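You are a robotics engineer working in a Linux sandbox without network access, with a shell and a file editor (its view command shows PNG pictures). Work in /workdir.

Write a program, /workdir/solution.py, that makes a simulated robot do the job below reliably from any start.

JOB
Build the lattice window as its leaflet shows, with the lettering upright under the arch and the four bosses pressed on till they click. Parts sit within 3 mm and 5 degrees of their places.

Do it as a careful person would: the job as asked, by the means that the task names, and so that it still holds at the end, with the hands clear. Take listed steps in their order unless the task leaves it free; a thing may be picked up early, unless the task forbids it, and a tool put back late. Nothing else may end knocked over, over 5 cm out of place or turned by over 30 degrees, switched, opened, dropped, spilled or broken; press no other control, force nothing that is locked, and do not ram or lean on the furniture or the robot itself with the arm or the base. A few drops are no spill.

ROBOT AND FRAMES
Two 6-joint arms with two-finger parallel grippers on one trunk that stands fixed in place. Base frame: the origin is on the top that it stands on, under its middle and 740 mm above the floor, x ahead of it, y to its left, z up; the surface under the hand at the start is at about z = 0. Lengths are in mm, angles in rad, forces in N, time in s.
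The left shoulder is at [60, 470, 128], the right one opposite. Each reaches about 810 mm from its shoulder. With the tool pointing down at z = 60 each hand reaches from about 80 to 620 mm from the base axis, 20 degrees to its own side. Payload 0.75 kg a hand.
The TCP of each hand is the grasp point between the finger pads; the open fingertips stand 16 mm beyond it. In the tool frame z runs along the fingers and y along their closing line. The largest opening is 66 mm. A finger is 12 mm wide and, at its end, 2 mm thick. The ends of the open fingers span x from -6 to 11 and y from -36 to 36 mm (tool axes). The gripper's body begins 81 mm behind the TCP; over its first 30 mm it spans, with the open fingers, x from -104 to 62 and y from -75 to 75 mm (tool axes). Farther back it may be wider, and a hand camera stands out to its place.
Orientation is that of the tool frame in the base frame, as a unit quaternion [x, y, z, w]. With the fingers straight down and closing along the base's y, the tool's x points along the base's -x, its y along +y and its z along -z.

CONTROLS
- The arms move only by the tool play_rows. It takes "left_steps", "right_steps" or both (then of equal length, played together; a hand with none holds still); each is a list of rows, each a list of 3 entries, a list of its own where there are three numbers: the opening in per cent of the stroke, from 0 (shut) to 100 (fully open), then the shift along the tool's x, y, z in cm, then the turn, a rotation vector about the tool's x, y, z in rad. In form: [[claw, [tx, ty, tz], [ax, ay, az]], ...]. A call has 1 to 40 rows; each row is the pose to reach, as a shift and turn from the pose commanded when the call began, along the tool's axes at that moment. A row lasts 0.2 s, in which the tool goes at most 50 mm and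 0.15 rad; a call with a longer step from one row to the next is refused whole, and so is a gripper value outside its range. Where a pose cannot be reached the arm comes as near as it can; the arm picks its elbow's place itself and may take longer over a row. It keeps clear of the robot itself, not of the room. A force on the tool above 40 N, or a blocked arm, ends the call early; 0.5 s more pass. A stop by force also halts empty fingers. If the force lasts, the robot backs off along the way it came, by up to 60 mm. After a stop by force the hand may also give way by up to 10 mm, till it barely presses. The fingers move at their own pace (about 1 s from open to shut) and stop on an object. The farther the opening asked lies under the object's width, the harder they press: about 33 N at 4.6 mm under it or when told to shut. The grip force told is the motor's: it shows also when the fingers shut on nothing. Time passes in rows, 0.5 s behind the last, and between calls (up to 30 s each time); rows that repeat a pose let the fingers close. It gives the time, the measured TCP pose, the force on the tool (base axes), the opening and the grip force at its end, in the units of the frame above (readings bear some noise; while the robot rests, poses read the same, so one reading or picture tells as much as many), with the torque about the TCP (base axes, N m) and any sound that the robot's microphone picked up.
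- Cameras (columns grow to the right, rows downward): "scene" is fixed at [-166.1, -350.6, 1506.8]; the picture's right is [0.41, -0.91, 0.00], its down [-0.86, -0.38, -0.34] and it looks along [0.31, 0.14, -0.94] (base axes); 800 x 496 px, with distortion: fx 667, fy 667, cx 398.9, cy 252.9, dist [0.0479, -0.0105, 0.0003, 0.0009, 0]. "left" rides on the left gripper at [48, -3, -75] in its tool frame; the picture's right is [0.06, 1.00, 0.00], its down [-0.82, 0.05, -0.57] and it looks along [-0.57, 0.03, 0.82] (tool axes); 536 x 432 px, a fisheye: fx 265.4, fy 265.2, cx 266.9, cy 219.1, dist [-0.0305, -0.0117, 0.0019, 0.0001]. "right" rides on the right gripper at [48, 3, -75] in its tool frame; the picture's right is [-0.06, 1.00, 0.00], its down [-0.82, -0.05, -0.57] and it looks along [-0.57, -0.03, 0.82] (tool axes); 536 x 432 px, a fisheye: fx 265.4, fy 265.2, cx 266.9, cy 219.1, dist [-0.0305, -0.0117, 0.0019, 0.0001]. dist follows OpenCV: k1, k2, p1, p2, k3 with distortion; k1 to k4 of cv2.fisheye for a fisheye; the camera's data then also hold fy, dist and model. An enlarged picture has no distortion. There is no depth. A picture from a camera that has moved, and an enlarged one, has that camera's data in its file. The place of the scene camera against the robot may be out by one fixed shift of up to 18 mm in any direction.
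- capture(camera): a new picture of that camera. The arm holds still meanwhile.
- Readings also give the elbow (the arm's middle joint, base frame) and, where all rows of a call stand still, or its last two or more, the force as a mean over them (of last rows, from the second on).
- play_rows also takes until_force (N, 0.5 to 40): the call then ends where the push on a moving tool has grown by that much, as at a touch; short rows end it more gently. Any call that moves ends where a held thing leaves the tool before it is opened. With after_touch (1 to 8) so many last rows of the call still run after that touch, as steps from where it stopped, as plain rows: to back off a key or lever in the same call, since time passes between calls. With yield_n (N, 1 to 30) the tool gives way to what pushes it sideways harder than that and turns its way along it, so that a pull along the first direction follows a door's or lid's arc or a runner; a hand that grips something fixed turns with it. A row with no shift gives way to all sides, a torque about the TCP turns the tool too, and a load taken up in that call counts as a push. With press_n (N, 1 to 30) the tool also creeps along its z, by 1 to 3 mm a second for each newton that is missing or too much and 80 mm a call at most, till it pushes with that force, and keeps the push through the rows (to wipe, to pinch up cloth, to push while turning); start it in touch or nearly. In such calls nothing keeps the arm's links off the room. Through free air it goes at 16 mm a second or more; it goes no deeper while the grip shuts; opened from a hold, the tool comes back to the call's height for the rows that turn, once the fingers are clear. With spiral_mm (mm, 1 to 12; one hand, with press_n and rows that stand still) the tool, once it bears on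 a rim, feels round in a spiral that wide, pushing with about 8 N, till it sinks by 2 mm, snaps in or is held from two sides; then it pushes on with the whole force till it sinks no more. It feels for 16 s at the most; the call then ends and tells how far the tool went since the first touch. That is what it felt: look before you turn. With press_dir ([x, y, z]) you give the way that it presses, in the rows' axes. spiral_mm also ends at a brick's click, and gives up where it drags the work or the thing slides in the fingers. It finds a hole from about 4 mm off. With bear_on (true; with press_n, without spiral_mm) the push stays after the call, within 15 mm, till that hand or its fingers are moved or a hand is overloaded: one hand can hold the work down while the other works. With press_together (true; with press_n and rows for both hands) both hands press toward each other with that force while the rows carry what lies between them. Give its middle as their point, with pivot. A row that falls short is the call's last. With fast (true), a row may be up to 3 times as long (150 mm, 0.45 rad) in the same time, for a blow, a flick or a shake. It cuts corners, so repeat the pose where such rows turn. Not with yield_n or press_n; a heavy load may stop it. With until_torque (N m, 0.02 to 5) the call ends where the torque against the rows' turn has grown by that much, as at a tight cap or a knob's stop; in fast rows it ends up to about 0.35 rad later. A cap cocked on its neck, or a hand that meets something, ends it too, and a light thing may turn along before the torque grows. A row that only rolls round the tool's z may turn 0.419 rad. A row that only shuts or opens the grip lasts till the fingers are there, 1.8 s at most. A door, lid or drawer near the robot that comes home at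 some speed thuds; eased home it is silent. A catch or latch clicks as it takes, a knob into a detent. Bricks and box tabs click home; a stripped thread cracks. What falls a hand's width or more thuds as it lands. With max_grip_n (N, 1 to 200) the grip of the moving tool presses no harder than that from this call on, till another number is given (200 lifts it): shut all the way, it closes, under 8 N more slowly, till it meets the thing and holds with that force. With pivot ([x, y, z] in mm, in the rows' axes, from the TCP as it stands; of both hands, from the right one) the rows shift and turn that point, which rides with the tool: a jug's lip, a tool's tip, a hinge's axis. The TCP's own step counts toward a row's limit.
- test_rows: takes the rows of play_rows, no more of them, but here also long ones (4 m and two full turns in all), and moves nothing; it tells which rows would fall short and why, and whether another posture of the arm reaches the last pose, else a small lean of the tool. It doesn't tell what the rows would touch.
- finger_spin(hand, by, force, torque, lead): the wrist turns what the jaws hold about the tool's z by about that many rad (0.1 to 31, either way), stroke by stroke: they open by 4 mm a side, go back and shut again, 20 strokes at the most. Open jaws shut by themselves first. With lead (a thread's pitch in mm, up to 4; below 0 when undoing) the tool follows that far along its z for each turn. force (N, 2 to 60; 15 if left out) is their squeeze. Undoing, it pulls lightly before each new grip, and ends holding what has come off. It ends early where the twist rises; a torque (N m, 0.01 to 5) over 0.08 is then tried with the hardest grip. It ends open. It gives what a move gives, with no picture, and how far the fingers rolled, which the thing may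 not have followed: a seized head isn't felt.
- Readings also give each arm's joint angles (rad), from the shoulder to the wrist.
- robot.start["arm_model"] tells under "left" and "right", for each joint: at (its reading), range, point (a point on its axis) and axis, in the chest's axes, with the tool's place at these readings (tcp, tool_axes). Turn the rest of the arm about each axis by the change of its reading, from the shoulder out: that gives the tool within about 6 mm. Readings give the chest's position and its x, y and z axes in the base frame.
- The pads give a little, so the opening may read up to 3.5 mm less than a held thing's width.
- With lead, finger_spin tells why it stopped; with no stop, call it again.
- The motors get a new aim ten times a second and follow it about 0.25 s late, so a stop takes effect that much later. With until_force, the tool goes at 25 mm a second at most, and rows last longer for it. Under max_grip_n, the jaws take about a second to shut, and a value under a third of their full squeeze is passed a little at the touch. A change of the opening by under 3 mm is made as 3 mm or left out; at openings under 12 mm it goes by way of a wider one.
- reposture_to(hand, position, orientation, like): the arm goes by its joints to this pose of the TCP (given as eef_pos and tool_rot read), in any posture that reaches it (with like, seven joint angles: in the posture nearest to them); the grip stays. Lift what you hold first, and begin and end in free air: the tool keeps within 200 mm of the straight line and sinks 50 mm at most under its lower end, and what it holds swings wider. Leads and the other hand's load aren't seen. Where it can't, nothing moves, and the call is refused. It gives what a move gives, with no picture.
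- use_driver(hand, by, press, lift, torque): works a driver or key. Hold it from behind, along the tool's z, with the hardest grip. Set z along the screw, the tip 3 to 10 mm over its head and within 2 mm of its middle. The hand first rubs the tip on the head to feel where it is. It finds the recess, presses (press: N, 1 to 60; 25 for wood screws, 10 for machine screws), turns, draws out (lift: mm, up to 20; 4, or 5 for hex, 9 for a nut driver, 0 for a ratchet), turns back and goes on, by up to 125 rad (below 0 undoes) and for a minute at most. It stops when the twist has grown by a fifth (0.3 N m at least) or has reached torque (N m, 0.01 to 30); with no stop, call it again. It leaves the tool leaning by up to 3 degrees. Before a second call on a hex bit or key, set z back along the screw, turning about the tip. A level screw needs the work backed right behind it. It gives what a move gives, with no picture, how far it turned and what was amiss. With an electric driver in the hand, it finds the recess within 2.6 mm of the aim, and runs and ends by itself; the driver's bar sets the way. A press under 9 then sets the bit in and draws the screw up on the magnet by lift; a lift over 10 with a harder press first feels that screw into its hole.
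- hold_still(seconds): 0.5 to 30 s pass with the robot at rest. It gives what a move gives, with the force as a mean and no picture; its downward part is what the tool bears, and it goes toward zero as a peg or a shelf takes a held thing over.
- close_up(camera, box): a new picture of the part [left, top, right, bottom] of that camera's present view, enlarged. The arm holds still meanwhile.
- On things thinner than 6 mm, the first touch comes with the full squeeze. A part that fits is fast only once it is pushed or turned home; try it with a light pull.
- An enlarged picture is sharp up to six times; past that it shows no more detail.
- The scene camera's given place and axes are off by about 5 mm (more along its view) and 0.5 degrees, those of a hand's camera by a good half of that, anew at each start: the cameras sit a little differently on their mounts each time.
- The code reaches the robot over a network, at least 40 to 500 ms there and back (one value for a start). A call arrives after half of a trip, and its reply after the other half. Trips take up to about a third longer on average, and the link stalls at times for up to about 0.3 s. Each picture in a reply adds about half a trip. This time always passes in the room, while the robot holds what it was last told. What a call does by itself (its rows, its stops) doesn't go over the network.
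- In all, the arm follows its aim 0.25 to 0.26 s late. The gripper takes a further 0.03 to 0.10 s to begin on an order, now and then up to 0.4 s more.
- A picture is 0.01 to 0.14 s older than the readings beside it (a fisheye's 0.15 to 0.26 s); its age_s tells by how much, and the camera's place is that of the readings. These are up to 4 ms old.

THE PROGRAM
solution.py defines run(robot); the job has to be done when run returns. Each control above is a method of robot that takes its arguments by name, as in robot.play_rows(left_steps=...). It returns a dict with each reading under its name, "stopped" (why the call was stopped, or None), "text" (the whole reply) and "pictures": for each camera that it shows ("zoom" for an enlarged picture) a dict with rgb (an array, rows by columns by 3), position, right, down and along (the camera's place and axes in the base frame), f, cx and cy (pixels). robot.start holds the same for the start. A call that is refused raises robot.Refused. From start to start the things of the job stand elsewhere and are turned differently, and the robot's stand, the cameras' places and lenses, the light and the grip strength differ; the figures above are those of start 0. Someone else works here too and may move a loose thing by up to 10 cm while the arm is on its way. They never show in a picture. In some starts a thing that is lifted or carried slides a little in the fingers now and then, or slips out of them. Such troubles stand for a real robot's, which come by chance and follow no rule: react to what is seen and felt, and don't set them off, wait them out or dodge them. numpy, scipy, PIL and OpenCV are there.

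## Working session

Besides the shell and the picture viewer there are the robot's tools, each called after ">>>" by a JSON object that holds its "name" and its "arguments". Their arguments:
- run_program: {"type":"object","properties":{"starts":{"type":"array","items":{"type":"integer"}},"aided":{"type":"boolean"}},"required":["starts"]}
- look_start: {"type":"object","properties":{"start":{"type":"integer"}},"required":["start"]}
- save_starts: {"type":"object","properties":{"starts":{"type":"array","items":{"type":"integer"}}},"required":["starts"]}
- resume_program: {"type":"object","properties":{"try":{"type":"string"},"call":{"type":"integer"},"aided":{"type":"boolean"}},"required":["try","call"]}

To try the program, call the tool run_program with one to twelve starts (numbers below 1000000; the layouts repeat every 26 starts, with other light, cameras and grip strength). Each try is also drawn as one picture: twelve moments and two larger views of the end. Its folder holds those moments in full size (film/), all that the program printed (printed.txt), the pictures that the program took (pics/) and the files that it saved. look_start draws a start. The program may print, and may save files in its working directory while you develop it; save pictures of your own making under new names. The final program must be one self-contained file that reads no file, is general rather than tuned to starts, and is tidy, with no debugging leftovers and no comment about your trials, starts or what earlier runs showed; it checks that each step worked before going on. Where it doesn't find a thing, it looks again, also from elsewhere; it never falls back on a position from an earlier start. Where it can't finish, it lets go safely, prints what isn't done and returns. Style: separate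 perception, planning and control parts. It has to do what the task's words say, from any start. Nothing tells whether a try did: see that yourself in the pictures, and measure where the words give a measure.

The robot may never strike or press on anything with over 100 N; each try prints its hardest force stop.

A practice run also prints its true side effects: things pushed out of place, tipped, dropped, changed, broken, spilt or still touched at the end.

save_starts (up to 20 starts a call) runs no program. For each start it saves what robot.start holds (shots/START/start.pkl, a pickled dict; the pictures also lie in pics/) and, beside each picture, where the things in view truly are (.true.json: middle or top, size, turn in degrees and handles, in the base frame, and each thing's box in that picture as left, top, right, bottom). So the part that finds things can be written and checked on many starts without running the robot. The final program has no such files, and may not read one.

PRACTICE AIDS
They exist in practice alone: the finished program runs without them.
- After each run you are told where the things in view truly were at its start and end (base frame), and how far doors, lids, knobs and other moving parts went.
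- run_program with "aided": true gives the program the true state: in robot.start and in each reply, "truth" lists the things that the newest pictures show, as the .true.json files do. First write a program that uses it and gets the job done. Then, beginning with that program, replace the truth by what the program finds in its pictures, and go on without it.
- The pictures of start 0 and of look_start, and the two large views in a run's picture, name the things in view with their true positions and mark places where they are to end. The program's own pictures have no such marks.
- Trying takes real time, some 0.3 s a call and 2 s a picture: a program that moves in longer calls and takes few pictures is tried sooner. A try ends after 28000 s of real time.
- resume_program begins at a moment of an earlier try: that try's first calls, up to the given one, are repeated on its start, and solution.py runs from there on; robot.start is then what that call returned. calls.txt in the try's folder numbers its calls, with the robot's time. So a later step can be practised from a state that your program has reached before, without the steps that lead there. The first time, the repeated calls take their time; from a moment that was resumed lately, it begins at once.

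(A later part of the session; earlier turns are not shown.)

>>> {"name": "run_program", "arguments": {"starts": [112,113,114,115,116,117,118,119,120,121,122,123]}}

```text
start 112: the program ran to its end; ended at 1061 s after 594 calls; force stops 1, the hardest at 40 N; side effects: none; picture: runs/055_start112/film.png
truly, at the start (base frame, mm): long lattice bar middle [178.0, 281.0, 8.0], turned -151.0 degrees; long lattice bar middle [115.0, 44.0, 8.0], turned 64.0 degrees; long lattice bar middle [309.0, 170.0, 8.0], turned -80.0 degrees; flowered lattice bar middle [314.0, -253.0, 8.0], turned 6.0 degrees; flowered lattice bar middle [167.0, -345.0, 8.0], turned -178.0 degrees; flowered lattice bar middle [305.0, -399.0, 8.0], turned 2.0 degrees; flowered lattice bar middle [477.0, -374.0, 8.0], turned 93.0 degrees; window jamb middle [402.0, -649.0, 8.0], turned -10.0 degrees; window jamb middle [322.0, -512.0, 8.0], turned -31.0 degrees; window sill middle [368.0, 199.0, 8.0], turned -91.0 degrees; arched lintel middle [435.0, 202.0, 8.0], turned -90.0 degrees; corner boss middle [539.0, -410.0, 8.0], turned 47.0 degrees; corner boss middle [438.0, -261.0, 8.0], turned 22.0 degrees; corner boss middle [478.0, -203.0, 8.0], turned 96.0 degrees; corner boss middle [568.0, -492.0, 8.0], turned -23.0 degrees; window frame middle [320.0, -100.0, 24.0], turned -90.0 degrees
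truly, at the end (base frame, mm): long lattice bar middle [282.0, -101.0, 14.0], turned 90.0 degrees; long lattice bar middle [358.0, -101.0, 14.0], turned 90.0 degrees; long lattice bar middle [320.0, -101.0, 14.0], turned -90.0 degrees; flowered lattice bar middle [320.0, -81.0, 14.0], turned 0.0 degrees; flowered lattice bar middle [321.0, -157.0, 14.0], turned 0.0 degrees; flowered lattice bar middle [320.0, -120.0, 14.0], turned 0.0 degrees; flowered lattice bar middle [320.0, -43.0, 14.0], turned 0.0 degrees; window jamb middle [319.0, 3.0, 30.0], turned 1.0 degrees; window jamb middle [320.0, -203.0, 30.0], turned 0.0 degrees; window sill middle [236.0, -102.0, 30.0], turned -90.0 degrees; arched lintel middle [416.0, -99.0, 30.0], turned -90.0 degrees; corner boss middle [404.0, -203.0, 47.0], turned 113.0 degrees; corner boss middle [403.0, 3.0, 47.0], turned 23.0 degrees; corner boss middle [236.0, -204.0, 47.0], turned -41.0 degrees; corner boss middle [235.0, 2.0, 47.0], turned 44.0 degrees; window frame middle [320.0, -100.0, 24.0], turned -90.0 degrees
The window is built.

start 113: the program ran to its end; ended at 1134 s after 590 calls; force stops 0; side effects: none; picture: runs/055_start113/film.png
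truly, at the start (base frame, mm): long lattice bar middle [149.0, 298.0, 8.0], turned -123.0 degrees; long lattice bar middle [172.0, 69.0, 8.0], turned 74.0 degrees; long lattice bar middle [284.0, 299.0, 8.0], turned -72.0 degrees; flowered lattice bar middle [441.0, -237.0, 8.0], turned 70.0 degrees; flowered lattice bar middle [277.0, -150.0, 8.0], turned 6.0 degrees; flowered lattice bar middle [292.0, -283.0, 8.0], turned -7.0 degrees; flowered lattice bar middle [305.0, -328.0, 8.0], turned 0.0 degrees; window jamb middle [295.0, -383.0, 8.0], turned 12.0 degrees; window jamb middle [335.0, -542.0, 8.0], turned 30.0 degrees; window sill middle [402.0, 311.0, 8.0], turned -90.0 degrees; arched lintel middle [468.0, 297.0, 8.0], turned -94.0 degrees; corner boss middle [537.0, -328.0, 8.0], turned -34.0 degrees; corner boss middle [460.0, 4.0, 8.0], turned 121.0 degrees; corner boss middle [461.0, -373.0, 8.0], turned -169.0 degrees; corner boss middle [219.0, -201.0, 8.0], turned -7.0 degrees; window frame middle [320.0, 0.0, 24.0], turned -90.0 degrees
truly, at the end (base frame, mm): long lattice bar middle [358.0, 0.0, 14.0], turned 90.0 degrees; long lattice bar middle [320.0, 0.0, 14.0], turned 90.0 degrees; long lattice bar middle [282.0, 0.0, 14.0], turned -90.0 degrees; flowered lattice bar middle [320.0, 19.0, 14.0], turned 0.0 degrees; flowered lattice bar middle [320.0, 57.0, 14.0], turned 180.0 degrees; flowered lattice bar middle [320.0, -19.0, 14.0], turned -1.0 degrees; flowered lattice bar middle [321.0, -58.0, 14.0], turned 0.0 degrees; window jamb middle [320.0, -103.0, 30.0], turned 0.0 degrees; window jamb middle [321.0, 103.0, 30.0], turned -180.0 degrees; window sill middle [236.0, 0.0, 30.0], turned -90.0 degrees; arched lintel middle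 [416.0, 0.0, 30.0], turned -90.0 degrees; corner boss middle [237.0, 103.0, 47.0], turned 35.0 degrees; corner boss middle [405.0, 102.0, 47.0], turned 129.0 degrees; corner boss middle [404.0, -104.0, 47.0], turned -157.0 degrees; corner boss middle [236.0, -103.0, 47.0], turned -1.0 degrees
The window is built.

start 114: the program ran to its end; ended at 1327 s after 706 calls; force stops 0; side effects: none; picture: runs/055_start114/film.png
truly, at the start (base frame, mm): long lattice bar middle [326.0, 361.0, 8.0], turned -89.0 degrees; long lattice bar middle [89.0, 176.0, 8.0], turned 90.0 degrees; long lattice bar middle [148.0, 144.0, 8.0], turned -95.0 degrees; flowered lattice bar middle [147.0, -173.0, 8.0], turned 15.0 degrees; flowered lattice bar middle [333.0, -195.0, 8.0], turned -7.0 degrees; flowered lattice bar middle [288.0, -281.0, 8.0], turned 18.0 degrees; flowered lattice bar middle [577.0, -352.0, 8.0], turned 127.0 degrees; window jamb middle [336.0, -379.0, 8.0], turned -3.0 degrees; window jamb middle [281.0, -436.0, 8.0], turned -4.0 degrees; window sill middle [247.0, 404.0, 8.0], turned 86.0 degrees; arched lintel middle [398.0, 362.0, 8.0], turned -98.0 degrees; corner boss middle [464.0, -152.0, 8.0], turned 99.0 degrees; corner boss middle [355.0, -499.0, 8.0], turned 32.0 degrees; corner boss middle [322.0, -555.0, 8.0], turned 92.0 degrees; corner boss middle [444.0, -267.0, 8.0], turned -106.0 degrees; window frame middle [320.0, 0.0, 24.0], turned -90.0 degrees
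truly, at the end (base frame, mm): long lattice bar middle [281.0, -1.0, 14.0], turned -90.0 degrees; long lattice bar middle [357.0, -1.0, 14.0], turned 90.0 degrees; long lattice bar middle [319.0, -1.0, 14.0], turned -90.0 degrees; flowered lattice bar middle [319.0, 56.0, 14.0], turned 180.0 degrees; flowered lattice bar middle [318.0, 18.0, 14.0], turned 0.0 degrees; flowered lattice bar middle [319.0, -57.0, 14.0], turned 0.0 degrees; flowered lattice bar middle [319.0, -19.0, 14.0], turned -180.0 degrees; window jamb middle [319.0, 102.0, 30.0], turned -180.0 degrees; window jamb middle [319.0, -104.0, 30.0], turned 0.0 degrees; window sill middle [235.0, -1.0, 30.0], turned -90.0 degrees; arched lintel middle [416.0, -1.0, 30.0], turned -90.0 degrees; corner boss middle [235.0, 102.0, 47.0], turned 127.0 degrees; corner boss middle [403.0, -104.0, 47.0], turned 86.0 degrees; corner boss middle [235.0, -104.0, 47.0], turned 177.0 degrees; corner boss middle [403.0, 102.0, 47.0], turned -48.0 degrees
The window is built.

start 115: the program ran to its end; ended at 1566 s after 756 calls; force stops 0; side effects: none; picture: runs/055_start115/film.png
truly, at the start (base frame, mm): long lattice bar middle [256.0, 373.0, 8.0], turned -95.0 degrees; long lattice bar middle [87.0, 222.0, 8.0], turned 94.0 degrees; long lattice bar middle [337.0, 457.0, 8.0], turned 90.0 degrees; flowered lattice bar middle [489.0, 96.0, 8.0], turned 96.0 degrees; flowered lattice bar middle [211.0, -146.0, 8.0], turned -179.0 degrees; flowered lattice bar middle [398.0, -177.0, 8.0], turned -136.0 degrees; flowered lattice bar middle [391.0, -457.0, 8.0], turned -144.0 degrees; window jamb middle [322.0, -280.0, 8.0], turned 1.0 degrees; window jamb middle [199.0, -340.0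, 8.0], turned -8.0 degrees; window sill middle [414.0, 398.0, 8.0], turned -102.0 degrees; arched lintel middle [521.0, 405.0, 8.0], turned -88.0 degrees; corner boss middle [426.0, -80.0, 8.0], turned -125.0 degrees; corner boss middle [147.0, -27.0, 8.0], turned -144.0 degrees; corner boss middle [92.0, -25.0, 8.0], turned 83.0 degrees; corner boss middle [297.0, -67.0, 8.0], turned -112.0 degrees; window frame middle [320.0, 100.0, 24.0], turned -90.0 degrees
truly, at the end (base frame, mm): long lattice bar middle [357.0, 100.0, 14.0], turned -90.0 degrees; long lattice bar middle [281.0, 100.0, 14.0], turned 90.0 degrees; long lattice bar middle [319.0, 100.0, 14.0], turned 90.0 degrees; flowered lattice bar middle [319.0, 157.0, 14.0], turned -180.0 degrees; flowered lattice bar middle [319.0, 81.0, 14.0], turned 0.0 degrees; flowered lattice bar middle [319.0, 119.0, 14.0], turned 0.0 degrees; flowered lattice bar middle [320.0, 43.0, 14.0], turned -180.0 degrees; window jamb middle [320.0, -3.0, 30.0], turned 0.0 degrees; window jamb middle [318.0, 202.0, 30.0], turned -180.0 degrees; window sill middle [235.0, 99.0, 30.0], turned -90.0 degrees; arched lintel middle [416.0, 100.0, 30.0], turned -90.0 degrees; corner boss middle [236.0, -3.0, 47.0], turned -128.0 degrees; corner boss middle [235.0, 203.0, 47.0], turned -112.0 degrees; corner boss middle [404.0, -3.0, 47.0], turned 23.0 degrees; corner boss middle [403.0, 203.0, 47.0], turned -63.0 degrees; window frame middle [320.0, 100.0, 24.0], turned -90.0 degrees
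Trying again, since the flowered bar is not where it was.
Trying again, since the jamb slipped out of the fingers.
The window is built.

start 116: the program ran to its end; ended at 1181 s after 679 calls; force stops 0; side effects: none; picture: runs/055_start116/film.png
truly, at the start (base frame, mm): long lattice bar middle [226.0, 206.0, 8.0], turned 96.0 degrees; long lattice bar middle [283.0, 171.0, 8.0], turned -90.0 degrees; long lattice bar middle [106.0, 64.0, 8.0], turned -103.0 degrees; flowered lattice bar middle [237.0, -273.0, 8.0], turned -162.0 degrees; flowered lattice bar middle [177.0, -49.0, 8.0], turned 92.0 degrees; flowered lattice bar middle [216.0, -380.0, 8.0], turned 171.0 degrees; flowered lattice bar middle [282.0, -430.0, 8.0], turned -4.0 degrees; window jamb middle [300.0, -476.0, 8.0], turned -3.0 degrees; window jamb middle [244.0, -617.0, 8.0], turned -25.0 degrees; window sill middle [355.0, 258.0, 8.0], turned 104.0 degrees; arched lintel middle [443.0, 233.0, 8.0], turned -89.0 degrees; corner boss middle [440.0, -331.0, 8.0], turned -99.0 degrees; corner boss middle [457.0, -138.0, 8.0], turned 63.0 degrees; corner boss middle [469.0, -78.0, 8.0], turned -1.0 degrees; corner boss middle [499.0, -436.0, 8.0], turned 78.0 degrees; window frame middle [320.0, -100.0, 24.0], turned -90.0 degrees
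truly, at the end (base frame, mm): long lattice bar middle [320.0, -99.0, 14.0], turned 90.0 degrees; long lattice bar middle [282.0, -99.0, 14.0], turned -90.0 degrees; long lattice bar middle [358.0, -99.0, 14.0], turned -90.0 degrees; flowered lattice bar middle [319.0, -118.0, 14.0], turned -180.0 degrees; flowered lattice bar middle [320.0, -155.0, 14.0], turned 0.0 degrees; flowered lattice bar middle [320.0, -41.0, 14.0], turned -180.0 degrees; flowered lattice bar middle [320.0, -79.0, 14.0], turned 0.0 degrees; window jamb middle [320.0, -202.0, 30.0], turned 0.0 degrees; window jamb middle [320.0, 4.0, 30.0], turned 0.0 degrees; window sill middle [236.0, -99.0, 30.0], turned -90.0 degrees; arched lintel middle [416.0, -99.0, 30.0], turned -90.0 degrees; corner boss middle [236.0, 4.0, 47.0], turned -97.0 degrees; corner boss middle [404.0, -202.0, 47.0], turned -27.0 degrees; corner boss middle [236.0, -202.0, 47.0], turned -92.0 degrees; corner boss middle [404.0, 4.0, 47.0], turned 113.0 degrees; window frame middle [320.0, -99.0, 24.0], turned -90.0 degrees
The window is built.

start 117: the program ran to its end; ended at 1250 s after 615 calls; force stops 0; side effects: none; picture: runs/055_start117/film.png
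truly, at the start (base frame, mm): long lattice bar middle [62.0, 208.0, 8.0], turned 147.0 degrees; long lattice bar middle [246.0, 264.0, 8.0], turned -64.0 degrees; long lattice bar middle [322.0, 290.0, 8.0], turned -90.0 degrees; flowered lattice bar middle [305.0, -165.0, 8.0], turned 10.0 degrees; flowered lattice bar middle [124.0, -91.0, 8.0], turned 25.0 degrees; flowered lattice bar middle [516.0, -475.0, 8.0], turned 167.0 degrees; flowered lattice bar middle [194.0, -227.0, 8.0], turned -174.0 degrees; window jamb middle [269.0, -369.0, 8.0], turned -176.0 degrees; window jamb middle [298.0, -436.0, 8.0], turned -4.0 degrees; window sill middle [363.0, 274.0, 8.0], turned -89.0 degrees; arched lintel middle [509.0, 331.0, 8.0], turned 68.0 degrees; corner boss middle [190.0, -16.0, 8.0], turned 171.0 degrees; corner boss middle [533.0, -390.0, 8.0], turned -156.0 degrees; corner boss middle [398.0, -252.0, 8.0], turned -1.0 degrees; corner boss middle [446.0, -166.0, 8.0], turned 52.0 degrees; window frame middle [320.0, 0.0, 24.0], turned -90.0 degrees
truly, at the end (base frame, mm): long lattice bar middle [282.0, 0.0, 14.0], turned 90.0 degrees; long lattice bar middle [358.0, 0.0, 14.0], turned -90.0 degrees; long lattice bar middle [320.0, 0.0, 14.0], turned -90.0 degrees; flowered lattice bar middle [320.0, -19.0, 14.0], turned 0.0 degrees; flowered lattice bar middle [319.0, 57.0, 14.0], turned 0.0 degrees; flowered lattice bar middle [320.0, 19.0, 14.0], turned -180.0 degrees; flowered lattice bar middle [320.0, -57.0, 14.0], turned -180.0 degrees; window jamb middle [319.0, 103.0, 30.0], turned 0.0 degrees; window jamb middle [321.0, -103.0, 30.0], turned 0.0 degrees; window sill middle [236.0, 0.0, 30.0], turned -90.0 degrees; arched lintel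 middle [417.0, 0.0, 30.0], turned -90.0 degrees; corner boss middle [404.0, 103.0, 47.0], turned 148.0 degrees; corner boss middle [404.0, -103.0, 47.0], turned -65.0 degrees; corner boss middle [236.0, -103.0, 47.0], turned -5.0 degrees; corner boss middle [236.0, 103.0, 47.0], turned 157.0 degrees
Trying again, since the long bar is not where it was.
The window is built.

start 118: the program ran to its end; ended at 1189 s after 629 calls; force stops 0; side effects: none; picture: runs/055_start118/film.png
truly, at the start (base frame, mm): long lattice bar middle [68.0, 298.0, 8.0], turned 53.0 degrees; long lattice bar middle [257.0, 332.0, 8.0], turned -75.0 degrees; long lattice bar middle [142.0, 13.0, 8.0], turned -72.0 degrees; flowered lattice bar middle [255.0, -182.0, 8.0], turned -170.0 degrees; flowered lattice bar middle [278.0, -253.0, 8.0], turned -4.0 degrees; flowered lattice bar middle [532.0, -292.0, 8.0], turned 13.0 degrees; flowered lattice bar middle [570.0, -403.0, 8.0], turned -152.0 degrees; window jamb middle [201.0, -335.0, 8.0], turned 19.0 degrees; window jamb middle [299.0, -414.0, 8.0], turned 2.0 degrees; window sill middle [341.0, 371.0, 8.0], turned 95.0 degrees; arched lintel middle [446.0, 379.0, 8.0], turned -98.0 degrees; corner boss middle [479.0, 12.0, 8.0], turned 57.0 degrees; corner boss middle [465.0, -143.0, 8.0], turned 49.0 degrees; corner boss middle [97.0, -174.0, 8.0], turned 156.0 degrees; corner boss middle [439.0, -221.0, 8.0], turned -89.0 degrees; window frame middle [320.0, 0.0, 24.0], turned -90.0 degrees
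truly, at the end (base frame, mm): long lattice bar middle [358.0, 0.0, 14.0], turned -90.0 degrees; long lattice bar middle [282.0, 0.0, 14.0], turned -90.0 degrees; long lattice bar middle [320.0, 0.0, 14.0], turned -90.0 degrees; flowered lattice bar middle [320.0, 19.0, 14.0], turned 180.0 degrees; flowered lattice bar middle [319.0, -57.0, 14.0], turned 0.0 degrees; flowered lattice bar middle [319.0, 57.0, 14.0], turned 0.0 degrees; flowered lattice bar middle [320.0, -19.0, 14.0], turned -180.0 degrees; window jamb middle [319.0, 102.0, 30.0], turned -180.0 degrees; window jamb middle [319.0, -104.0, 30.0], turned 0.0 degrees; window sill middle [236.0, -1.0, 30.0], turned -90.0 degrees; arched lintel middle [415.0, 0.0, 30.0], turned -90.0 degrees; corner boss middle [404.0, 103.0, 47.0], turned 63.0 degrees; corner boss middle [236.0, 103.0, 47.0], turned 81.0 degrees; corner boss middle [404.0, -103.0, 47.0], turned 115.0 degrees; corner boss middle [236.0, -103.0, 47.0], turned -46.0 degrees
Trying again, since the flowered bar is not where it was.
The window is built.

start 119: the program ran to its end; ended at 1098 s after 687 calls; force stops 0; side effects: none; picture: runs/055_start119/film.png
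truly, at the start (base frame, mm): long lattice bar middle [219.0, 384.0, 8.0], turned -77.0 degrees; long lattice bar middle [276.0, 409.0, 8.0], turned -89.0 degrees; long lattice bar middle [101.0, 269.0, 8.0], turned 84.0 degrees; flowered lattice bar middle [152.0, 42.0, 8.0], turned 79.0 degrees; flowered lattice bar middle [302.0, -107.0, 8.0], turned 144.0 degrees; flowered lattice bar middle [479.0, -326.0, 8.0], turned -16.0 degrees; flowered lattice bar middle [367.0, -215.0, 8.0], turned 2.0 degrees; window jamb middle [102.0, -251.0, 8.0], turned -131.0 degrees; window jamb middle [371.0, -451.0, 8.0], turned -141.0 degrees; window sill middle [371.0, 378.0, 8.0], turned -90.0 degrees; arched lintel middle [509.0, 400.0, 8.0], turned -84.0 degrees; corner boss middle [448.0, 167.0, 8.0], turned 168.0 degrees; corner boss middle [453.0, 80.0, 8.0], turned 124.0 degrees; corner boss middle [602.0, -221.0, 8.0], turned -172.0 degrees; corner boss middle [427.0, -110.0, 8.0], turned -160.0 degrees; window frame middle [320.0, 100.0, 24.0], turned -90.0 degrees
truly, at the end (base frame, mm): long lattice bar middle [357.0, 99.0, 14.0], turned -90.0 degrees; long lattice bar middle [281.0, 99.0, 14.0], turned -90.0 degrees; long lattice bar middle [319.0, 99.0, 14.0], turned 90.0 degrees; flowered lattice bar middle [318.0, 156.0, 14.0], turned 180.0 degrees; flowered lattice bar middle [318.0, 118.0, 14.0], turned -180.0 degrees; flowered lattice bar middle [319.0, 80.0, 14.0], turned 180.0 degrees; flowered lattice bar middle [319.0, 42.0, 14.0], turned 0.0 degrees; window jamb middle [319.0, 202.0, 30.0], turned 0.0 degrees; window jamb middle [319.0, -4.0, 30.0], turned -180.0 degrees; window sill middle [235.0, 98.0, 30.0], turned -90.0 degrees; arched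 lintel middle [414.0, 99.0, 30.0], turned -90.0 degrees; corner boss middle [403.0, 202.0, 47.0], turned -114.0 degrees; corner boss middle [235.0, 202.0, 47.0], turned -180.0 degrees; corner boss middle [403.0, -4.0, 47.0], turned -153.0 degrees; corner boss middle [235.0, -4.0, 47.0], turned -130.0 degrees; window frame middle [319.0, 99.0, 24.0], turned -90.0 degrees
The window is built.

start 120: the program ran to its end; ended at 1135 s after 609 calls; force stops 0; side effects: none; picture: runs/055_start120/film.png
truly, at the start (base frame, mm): long lattice bar middle [115.0, 239.0, 8.0], turned 33.0 degrees; long lattice bar middle [245.0, 262.0, 8.0], turned -81.0 degrees; long lattice bar middle [309.0, 242.0, 8.0], turned -95.0 degrees; flowered lattice bar middle [305.0, -190.0, 8.0], turned 0.0 degrees; flowered lattice bar middle [477.0, -60.0, 8.0], turned 89.0 degrees; flowered lattice bar middle [309.0, -158.0, 8.0], turned 3.0 degrees; flowered lattice bar middle [260.0, -316.0, 8.0], turned 4.0 degrees; window jamb middle [316.0, -371.0, 8.0], turned -3.0 degrees; window jamb middle [385.0, -464.0, 8.0], turned -178.0 degrees; window sill middle [380.0, 312.0, 8.0], turned -97.0 degrees; arched lintel middle [492.0, 364.0, 8.0], turned -83.0 degrees; corner boss middle [367.0, -230.0, 8.0], turned -23.0 degrees; corner boss middle [258.0, -276.0, 8.0], turned 97.0 degrees; corner boss middle [98.0, -38.0, 8.0], turned 17.0 degrees; corner boss middle [511.0, -287.0, 8.0], turned 4.0 degrees; window frame middle [320.0, 0.0, 24.0], turned -90.0 degrees
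truly, at the end (base frame, mm): long lattice bar middle [321.0, 0.0, 14.0], turned 90.0 degrees; long lattice bar middle [359.0, 0.0, 14.0], turned -90.0 degrees; long lattice bar middle [283.0, 0.0, 14.0], turned -90.0 degrees; flowered lattice bar middle [321.0, -19.0, 14.0], turned 0.0 degrees; flowered lattice bar middle [321.0, 56.0, 14.0], turned 0.0 degrees; flowered lattice bar middle [321.0, -57.0, 14.0], turned 0.0 degrees; flowered lattice bar middle [321.0, 19.0, 14.0], turned 0.0 degrees; window jamb middle [321.0, 103.0, 30.0], turned 180.0 degrees; window jamb middle [321.0, -103.0, 30.0], turned -180.0 degrees; window sill middle [238.0, 0.0, 30.0], turned -90.0 degrees; arched lintel middle [417.0, 0.0, 30.0], turned -90.0 degrees; corner boss middle [405.0, -103.0, 47.0], turned -24.0 degrees; corner boss middle [237.0, -103.0, 47.0], turned 137.0 degrees; corner boss middle [405.0, 103.0, 47.0], turned -47.0 degrees; corner boss middle [237.0, 103.0, 47.0], turned 44.0 degrees
Trying again, since the boss is not where it was.
The window is built.

start 121: the program ran to its end; ended at 1267 s after 757 calls; force stops 0; side effects: none; picture: runs/055_start121/film.png
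truly, at the start (base frame, mm): long lattice bar middle [103.0, 133.0, 8.0], turned -123.0 degrees; long lattice bar middle [251.0, 251.0, 8.0], turned -98.0 degrees; long lattice bar middle [297.0, 313.0, 8.0], turned -92.0 degrees; flowered lattice bar middle [480.0, 12.0, 8.0], turned 95.0 degrees; flowered lattice bar middle [228.0, -213.0, 8.0], turned 15.0 degrees; flowered lattice bar middle [250.0, -273.0, 8.0], turned 5.0 degrees; flowered lattice bar middle [282.0, -346.0, 8.0], turned 166.0 degrees; window jamb middle [283.0, -550.0, 8.0], turned 141.0 degrees; window jamb middle [313.0, -434.0, 8.0], turned -8.0 degrees; window sill middle [375.0, 397.0, 8.0], turned 84.0 degrees; arched lintel middle [484.0, 267.0, 8.0], turned -92.0 degrees; corner boss middle [279.0, -151.0, 8.0], turned -86.0 degrees; corner boss middle [436.0, -233.0, 8.0], turned 25.0 degrees; corner boss middle [532.0, -401.0, 8.0], turned -94.0 degrees; corner boss middle [385.0, -169.0, 8.0], turned 58.0 degrees; window frame middle [320.0, 0.0, 24.0], turned -90.0 degrees
truly, at the end (base frame, mm): long lattice bar middle [359.0, 0.0, 14.0], turned -90.0 degrees; long lattice bar middle [321.0, 0.0, 14.0], turned -90.0 degrees; long lattice bar middle [284.0, 0.0, 14.0], turned -90.0 degrees; flowered lattice bar middle [322.0, 57.0, 14.0], turned -180.0 degrees; flowered lattice bar middle [322.0, 19.0, 14.0], turned 0.0 degrees; flowered lattice bar middle [321.0, -19.0, 14.0], turned 0.0 degrees; flowered lattice bar middle [322.0, -57.0, 14.0], turned -180.0 degrees; window jamb middle [322.0, 103.0, 30.0], turned 0.0 degrees; window jamb middle [322.0, -103.0, 30.0], turned 0.0 degrees; window sill middle [237.0, 0.0, 30.0], turned -90.0 degrees; arched lintel middle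 [417.0, -1.0, 30.0], turned -90.0 degrees; corner boss middle [405.0, 103.0, 47.0], turned -118.0 degrees; corner boss middle [237.0, 103.0, 47.0], turned 40.0 degrees; corner boss middle [405.0, -103.0, 47.0], turned 180.0 degrees; corner boss middle [237.0, -103.0, 47.0], turned 76.0 degrees
Trying again, since the boss slipped out of the fingers.
The window is built.

start 122: the program ran to its end; ended at 1321 s after 722 calls; force stops 0; side effects: none; picture: runs/055_start122/film.png
truly, at the start (base frame, mm): long lattice bar middle [115.0, 264.0, 8.0], turned 92.0 degrees; long lattice bar middle [468.0, 432.0, 8.0], turned 87.0 degrees; long lattice bar middle [292.0, 295.0, 8.0], turned -27.0 degrees; flowered lattice bar middle [280.0, -86.0, 8.0], turned -4.0 degrees; flowered lattice bar middle [300.0, -134.0, 8.0], turned -10.0 degrees; flowered lattice bar middle [281.0, -189.0, 8.0], turned -1.0 degrees; flowered lattice bar middle [299.0, -226.0, 8.0], turned 4.0 degrees; window jamb middle [143.0, -293.0, 8.0], turned -164.0 degrees; window jamb middle [447.0, -452.0, 8.0], turned 13.0 degrees; window sill middle [494.0, 104.0, 8.0], turned -95.0 degrees; arched lintel middle [311.0, 524.0, 8.0], turned -57.0 degrees; corner boss middle [446.0, -134.0, 8.0], turned -38.0 degrees; corner boss middle [554.0, -114.0, 8.0], turned 23.0 degrees; corner boss middle [438.0, -257.0, 8.0], turned 23.0 degrees; corner boss middle [372.0, -309.0, 8.0], turned -75.0 degrees; window frame middle [320.0, 100.0, 24.0], turned -90.0 degrees
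truly, at the end (base frame, mm): long lattice bar middle [359.0, 99.0, 14.0], turned 90.0 degrees; long lattice bar middle [321.0, 99.0, 14.0], turned 90.0 degrees; long lattice bar middle [283.0, 99.0, 14.0], turned -90.0 degrees; flowered lattice bar middle [321.0, 156.0, 14.0], turned 0.0 degrees; flowered lattice bar middle [321.0, 79.0, 14.0], turned 180.0 degrees; flowered lattice bar middle [321.0, 42.0, 14.0], turned 180.0 degrees; flowered lattice bar middle [320.0, 118.0, 14.0], turned -180.0 degrees; window jamb middle [321.0, 202.0, 30.0], turned 0.0 degrees; window jamb middle [321.0, -4.0, 30.0], turned 0.0 degrees; window sill middle [237.0, 98.0, 30.0], turned -90.0 degrees; arched lintel middle [417.0, 99.0, 30.0], turned -90.0 degrees; corner boss middle [404.0, -4.0, 47.0], turned -22.0 degrees; corner boss middle [405.0, 202.0, 47.0], turned 119.0 degrees; corner boss middle [236.0, -4.0, 47.0], turned 45.0 degrees; corner boss middle [237.0, 202.0, 47.0], turned -20.0 degrees; window frame middle [321.0, 99.0, 24.0], turned -90.0 degrees
Trying again, since the flowered bar is not where it was.
The window is built.

start 123: the program ran to its end; ended at 1237 s after 706 calls; force stops 0; side effects: none; picture: runs/055_start123/film.png
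truly, at the start (base frame, mm): long lattice bar middle [139.0, 18.0, 8.0], turned -61.0 degrees; long lattice bar middle [155.0, 245.0, 8.0], turned 122.0 degrees; long lattice bar middle [467.0, 142.0, 8.0], turned 74.0 degrees; flowered lattice bar middle [383.0, -208.0, 8.0], turned -1.0 degrees; flowered lattice bar middle [203.0, -182.0, 8.0], turned -27.0 degrees; flowered lattice bar middle [461.0, -421.0, 8.0], turned -86.0 degrees; flowered lattice bar middle [404.0, -299.0, 8.0], turned -168.0 degrees; window jamb middle [253.0, -371.0, 8.0], turned 178.0 degrees; window jamb middle [289.0, -441.0, 8.0], turned -178.0 degrees; window sill middle [336.0, 335.0, 8.0], turned -83.0 degrees; arched lintel middle [527.0, 395.0, 8.0], turned -120.0 degrees; corner boss middle [511.0, -446.0, 8.0], turned 82.0 degrees; corner boss middle [447.0, -120.0, 8.0], turned -87.0 degrees; corner boss middle [611.0, -292.0, 8.0], turned 145.0 degrees; corner boss middle [502.0, -179.0, 8.0], turned 60.0 degrees; window frame middle [320.0, 0.0, 24.0], turned -90.0 degrees
truly, at the end (base frame, mm): long lattice bar middle [282.0, 1.0, 14.0], turned -90.0 degrees; long lattice bar middle [320.0, 1.0, 14.0], turned 90.0 degrees; long lattice bar middle [358.0, 1.0, 14.0], turned -90.0 degrees; flowered lattice bar middle [320.0, 20.0, 14.0], turned 0.0 degrees; flowered lattice bar middle [320.0, -56.0, 14.0], turned 180.0 degrees; flowered lattice bar middle [320.0, -18.0, 14.0], turned -180.0 degrees; flowered lattice bar middle [320.0, 57.0, 14.0], turned 180.0 degrees; window jamb middle [320.0, 103.0, 30.0], turned 0.0 degrees; window jamb middle [320.0, -103.0, 30.0], turned 180.0 degrees; window sill middle [237.0, 0.0, 30.0], turned -90.0 degrees; arched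 lintel middle [416.0, 0.0, 30.0], turned -90.0 degrees; corner boss middle [404.0, -102.0, 47.0], turned 115.0 degrees; corner boss middle [236.0, -102.0, 47.0], turned 173.0 degrees; corner boss middle [405.0, 104.0, 47.0], turned 40.0 degrees; corner boss middle [237.0, 104.0, 47.0], turned 160.0 degrees
Trying again, since the flowered bar slipped out of the fingers.
The window is built.
```

View /workdir/runs/055_start112/film.png

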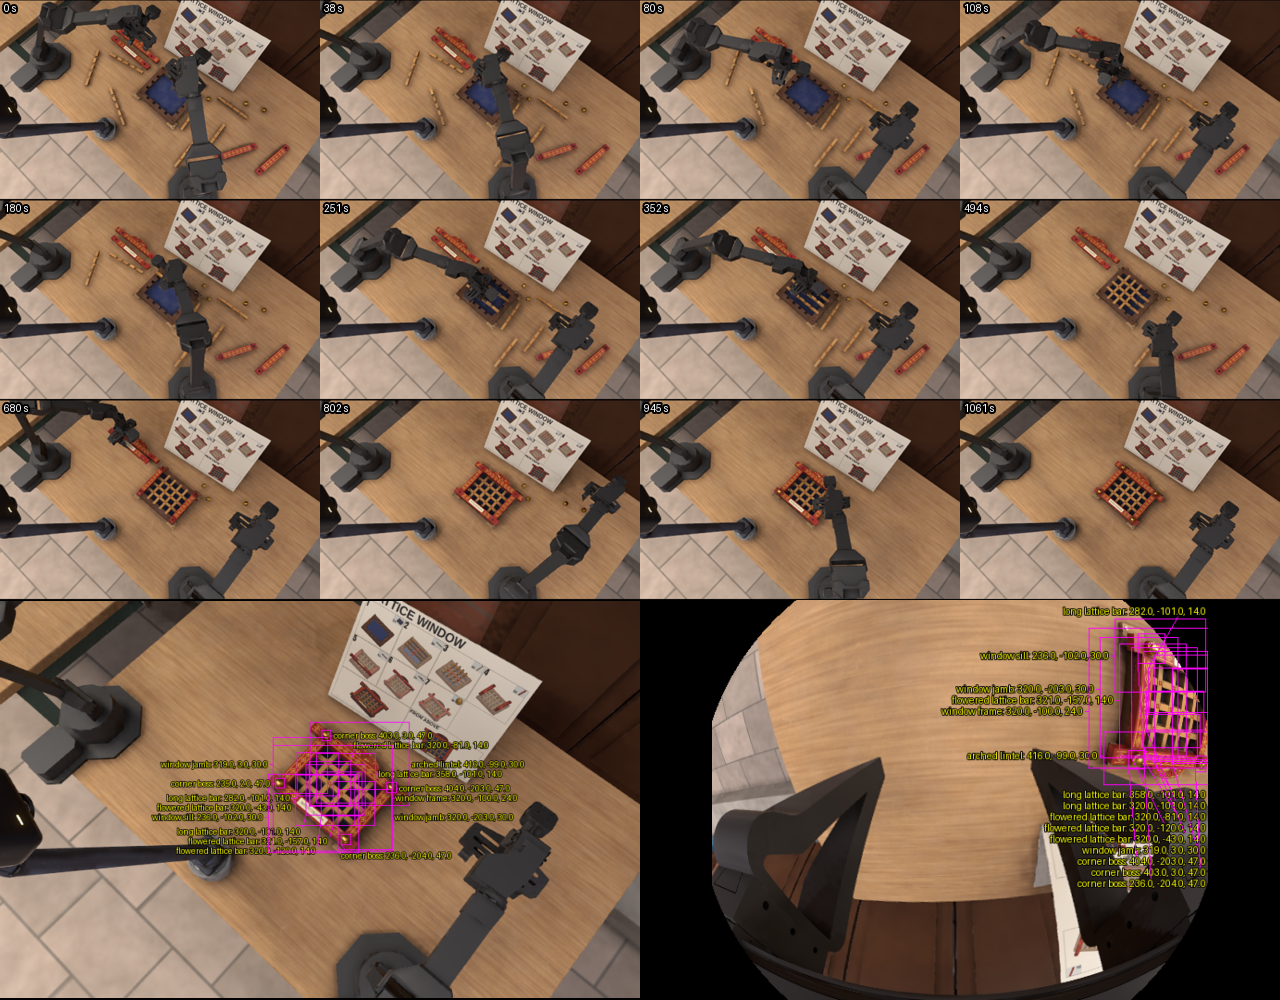

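View /workdir/runs/055_start121/film.png

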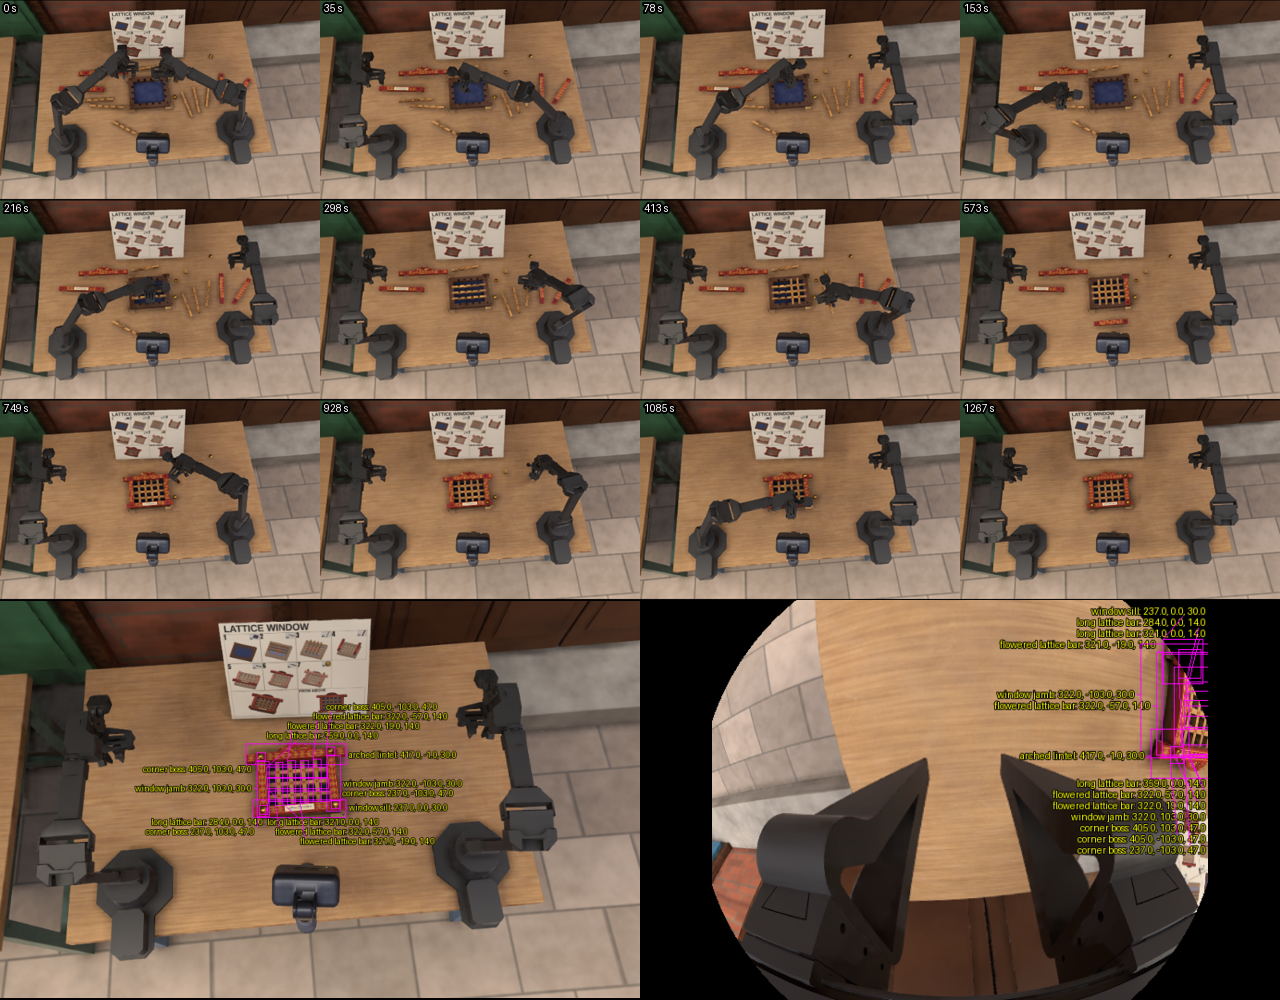

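```bash
cd /workdir; ls runs/055_start112 runs/055_start112/film | head -40; head -5 runs/055_start112/calls.txt | cut -c1-300; grep -n -i -E "force|stopp" runs/055_start112/calls.txt | cut -c1-260 | head; for d in runs/055_*; do echo $d $(grep -c -i snap $d/calls.txt) $(grep -c -i thud $d/calls.txt); done
```

```text
runs/055_start112:
calls.txt
film
film.png
pics
printed.txt
solution.py

runs/055_start112/film:
00_0s.png
01_38s.png
02_80s.png
03_108s.png
04_180s.png
05_251s.png
06_352s.png
07_494s.png
08_680s.png
09_802s.png
10_945s.png
11_1061s.png
1 4.4 s play_rows
2 8.1 s play_rows
3 8.2 s capture
4 12.8 s play_rows
5 12.9 s capture
runs/055_start112 0 0
runs/055_start113 0 0
runs/055_start114 0 0
runs/055_start115 0 0
runs/055_start116 0 0
runs/055_start117 0 0
runs/055_start118 0 0
runs/055_start119 0 0
runs/055_start120 0 0
runs/055_start121 0 0
runs/055_start122 0 0
runs/055_start123 0 0
```

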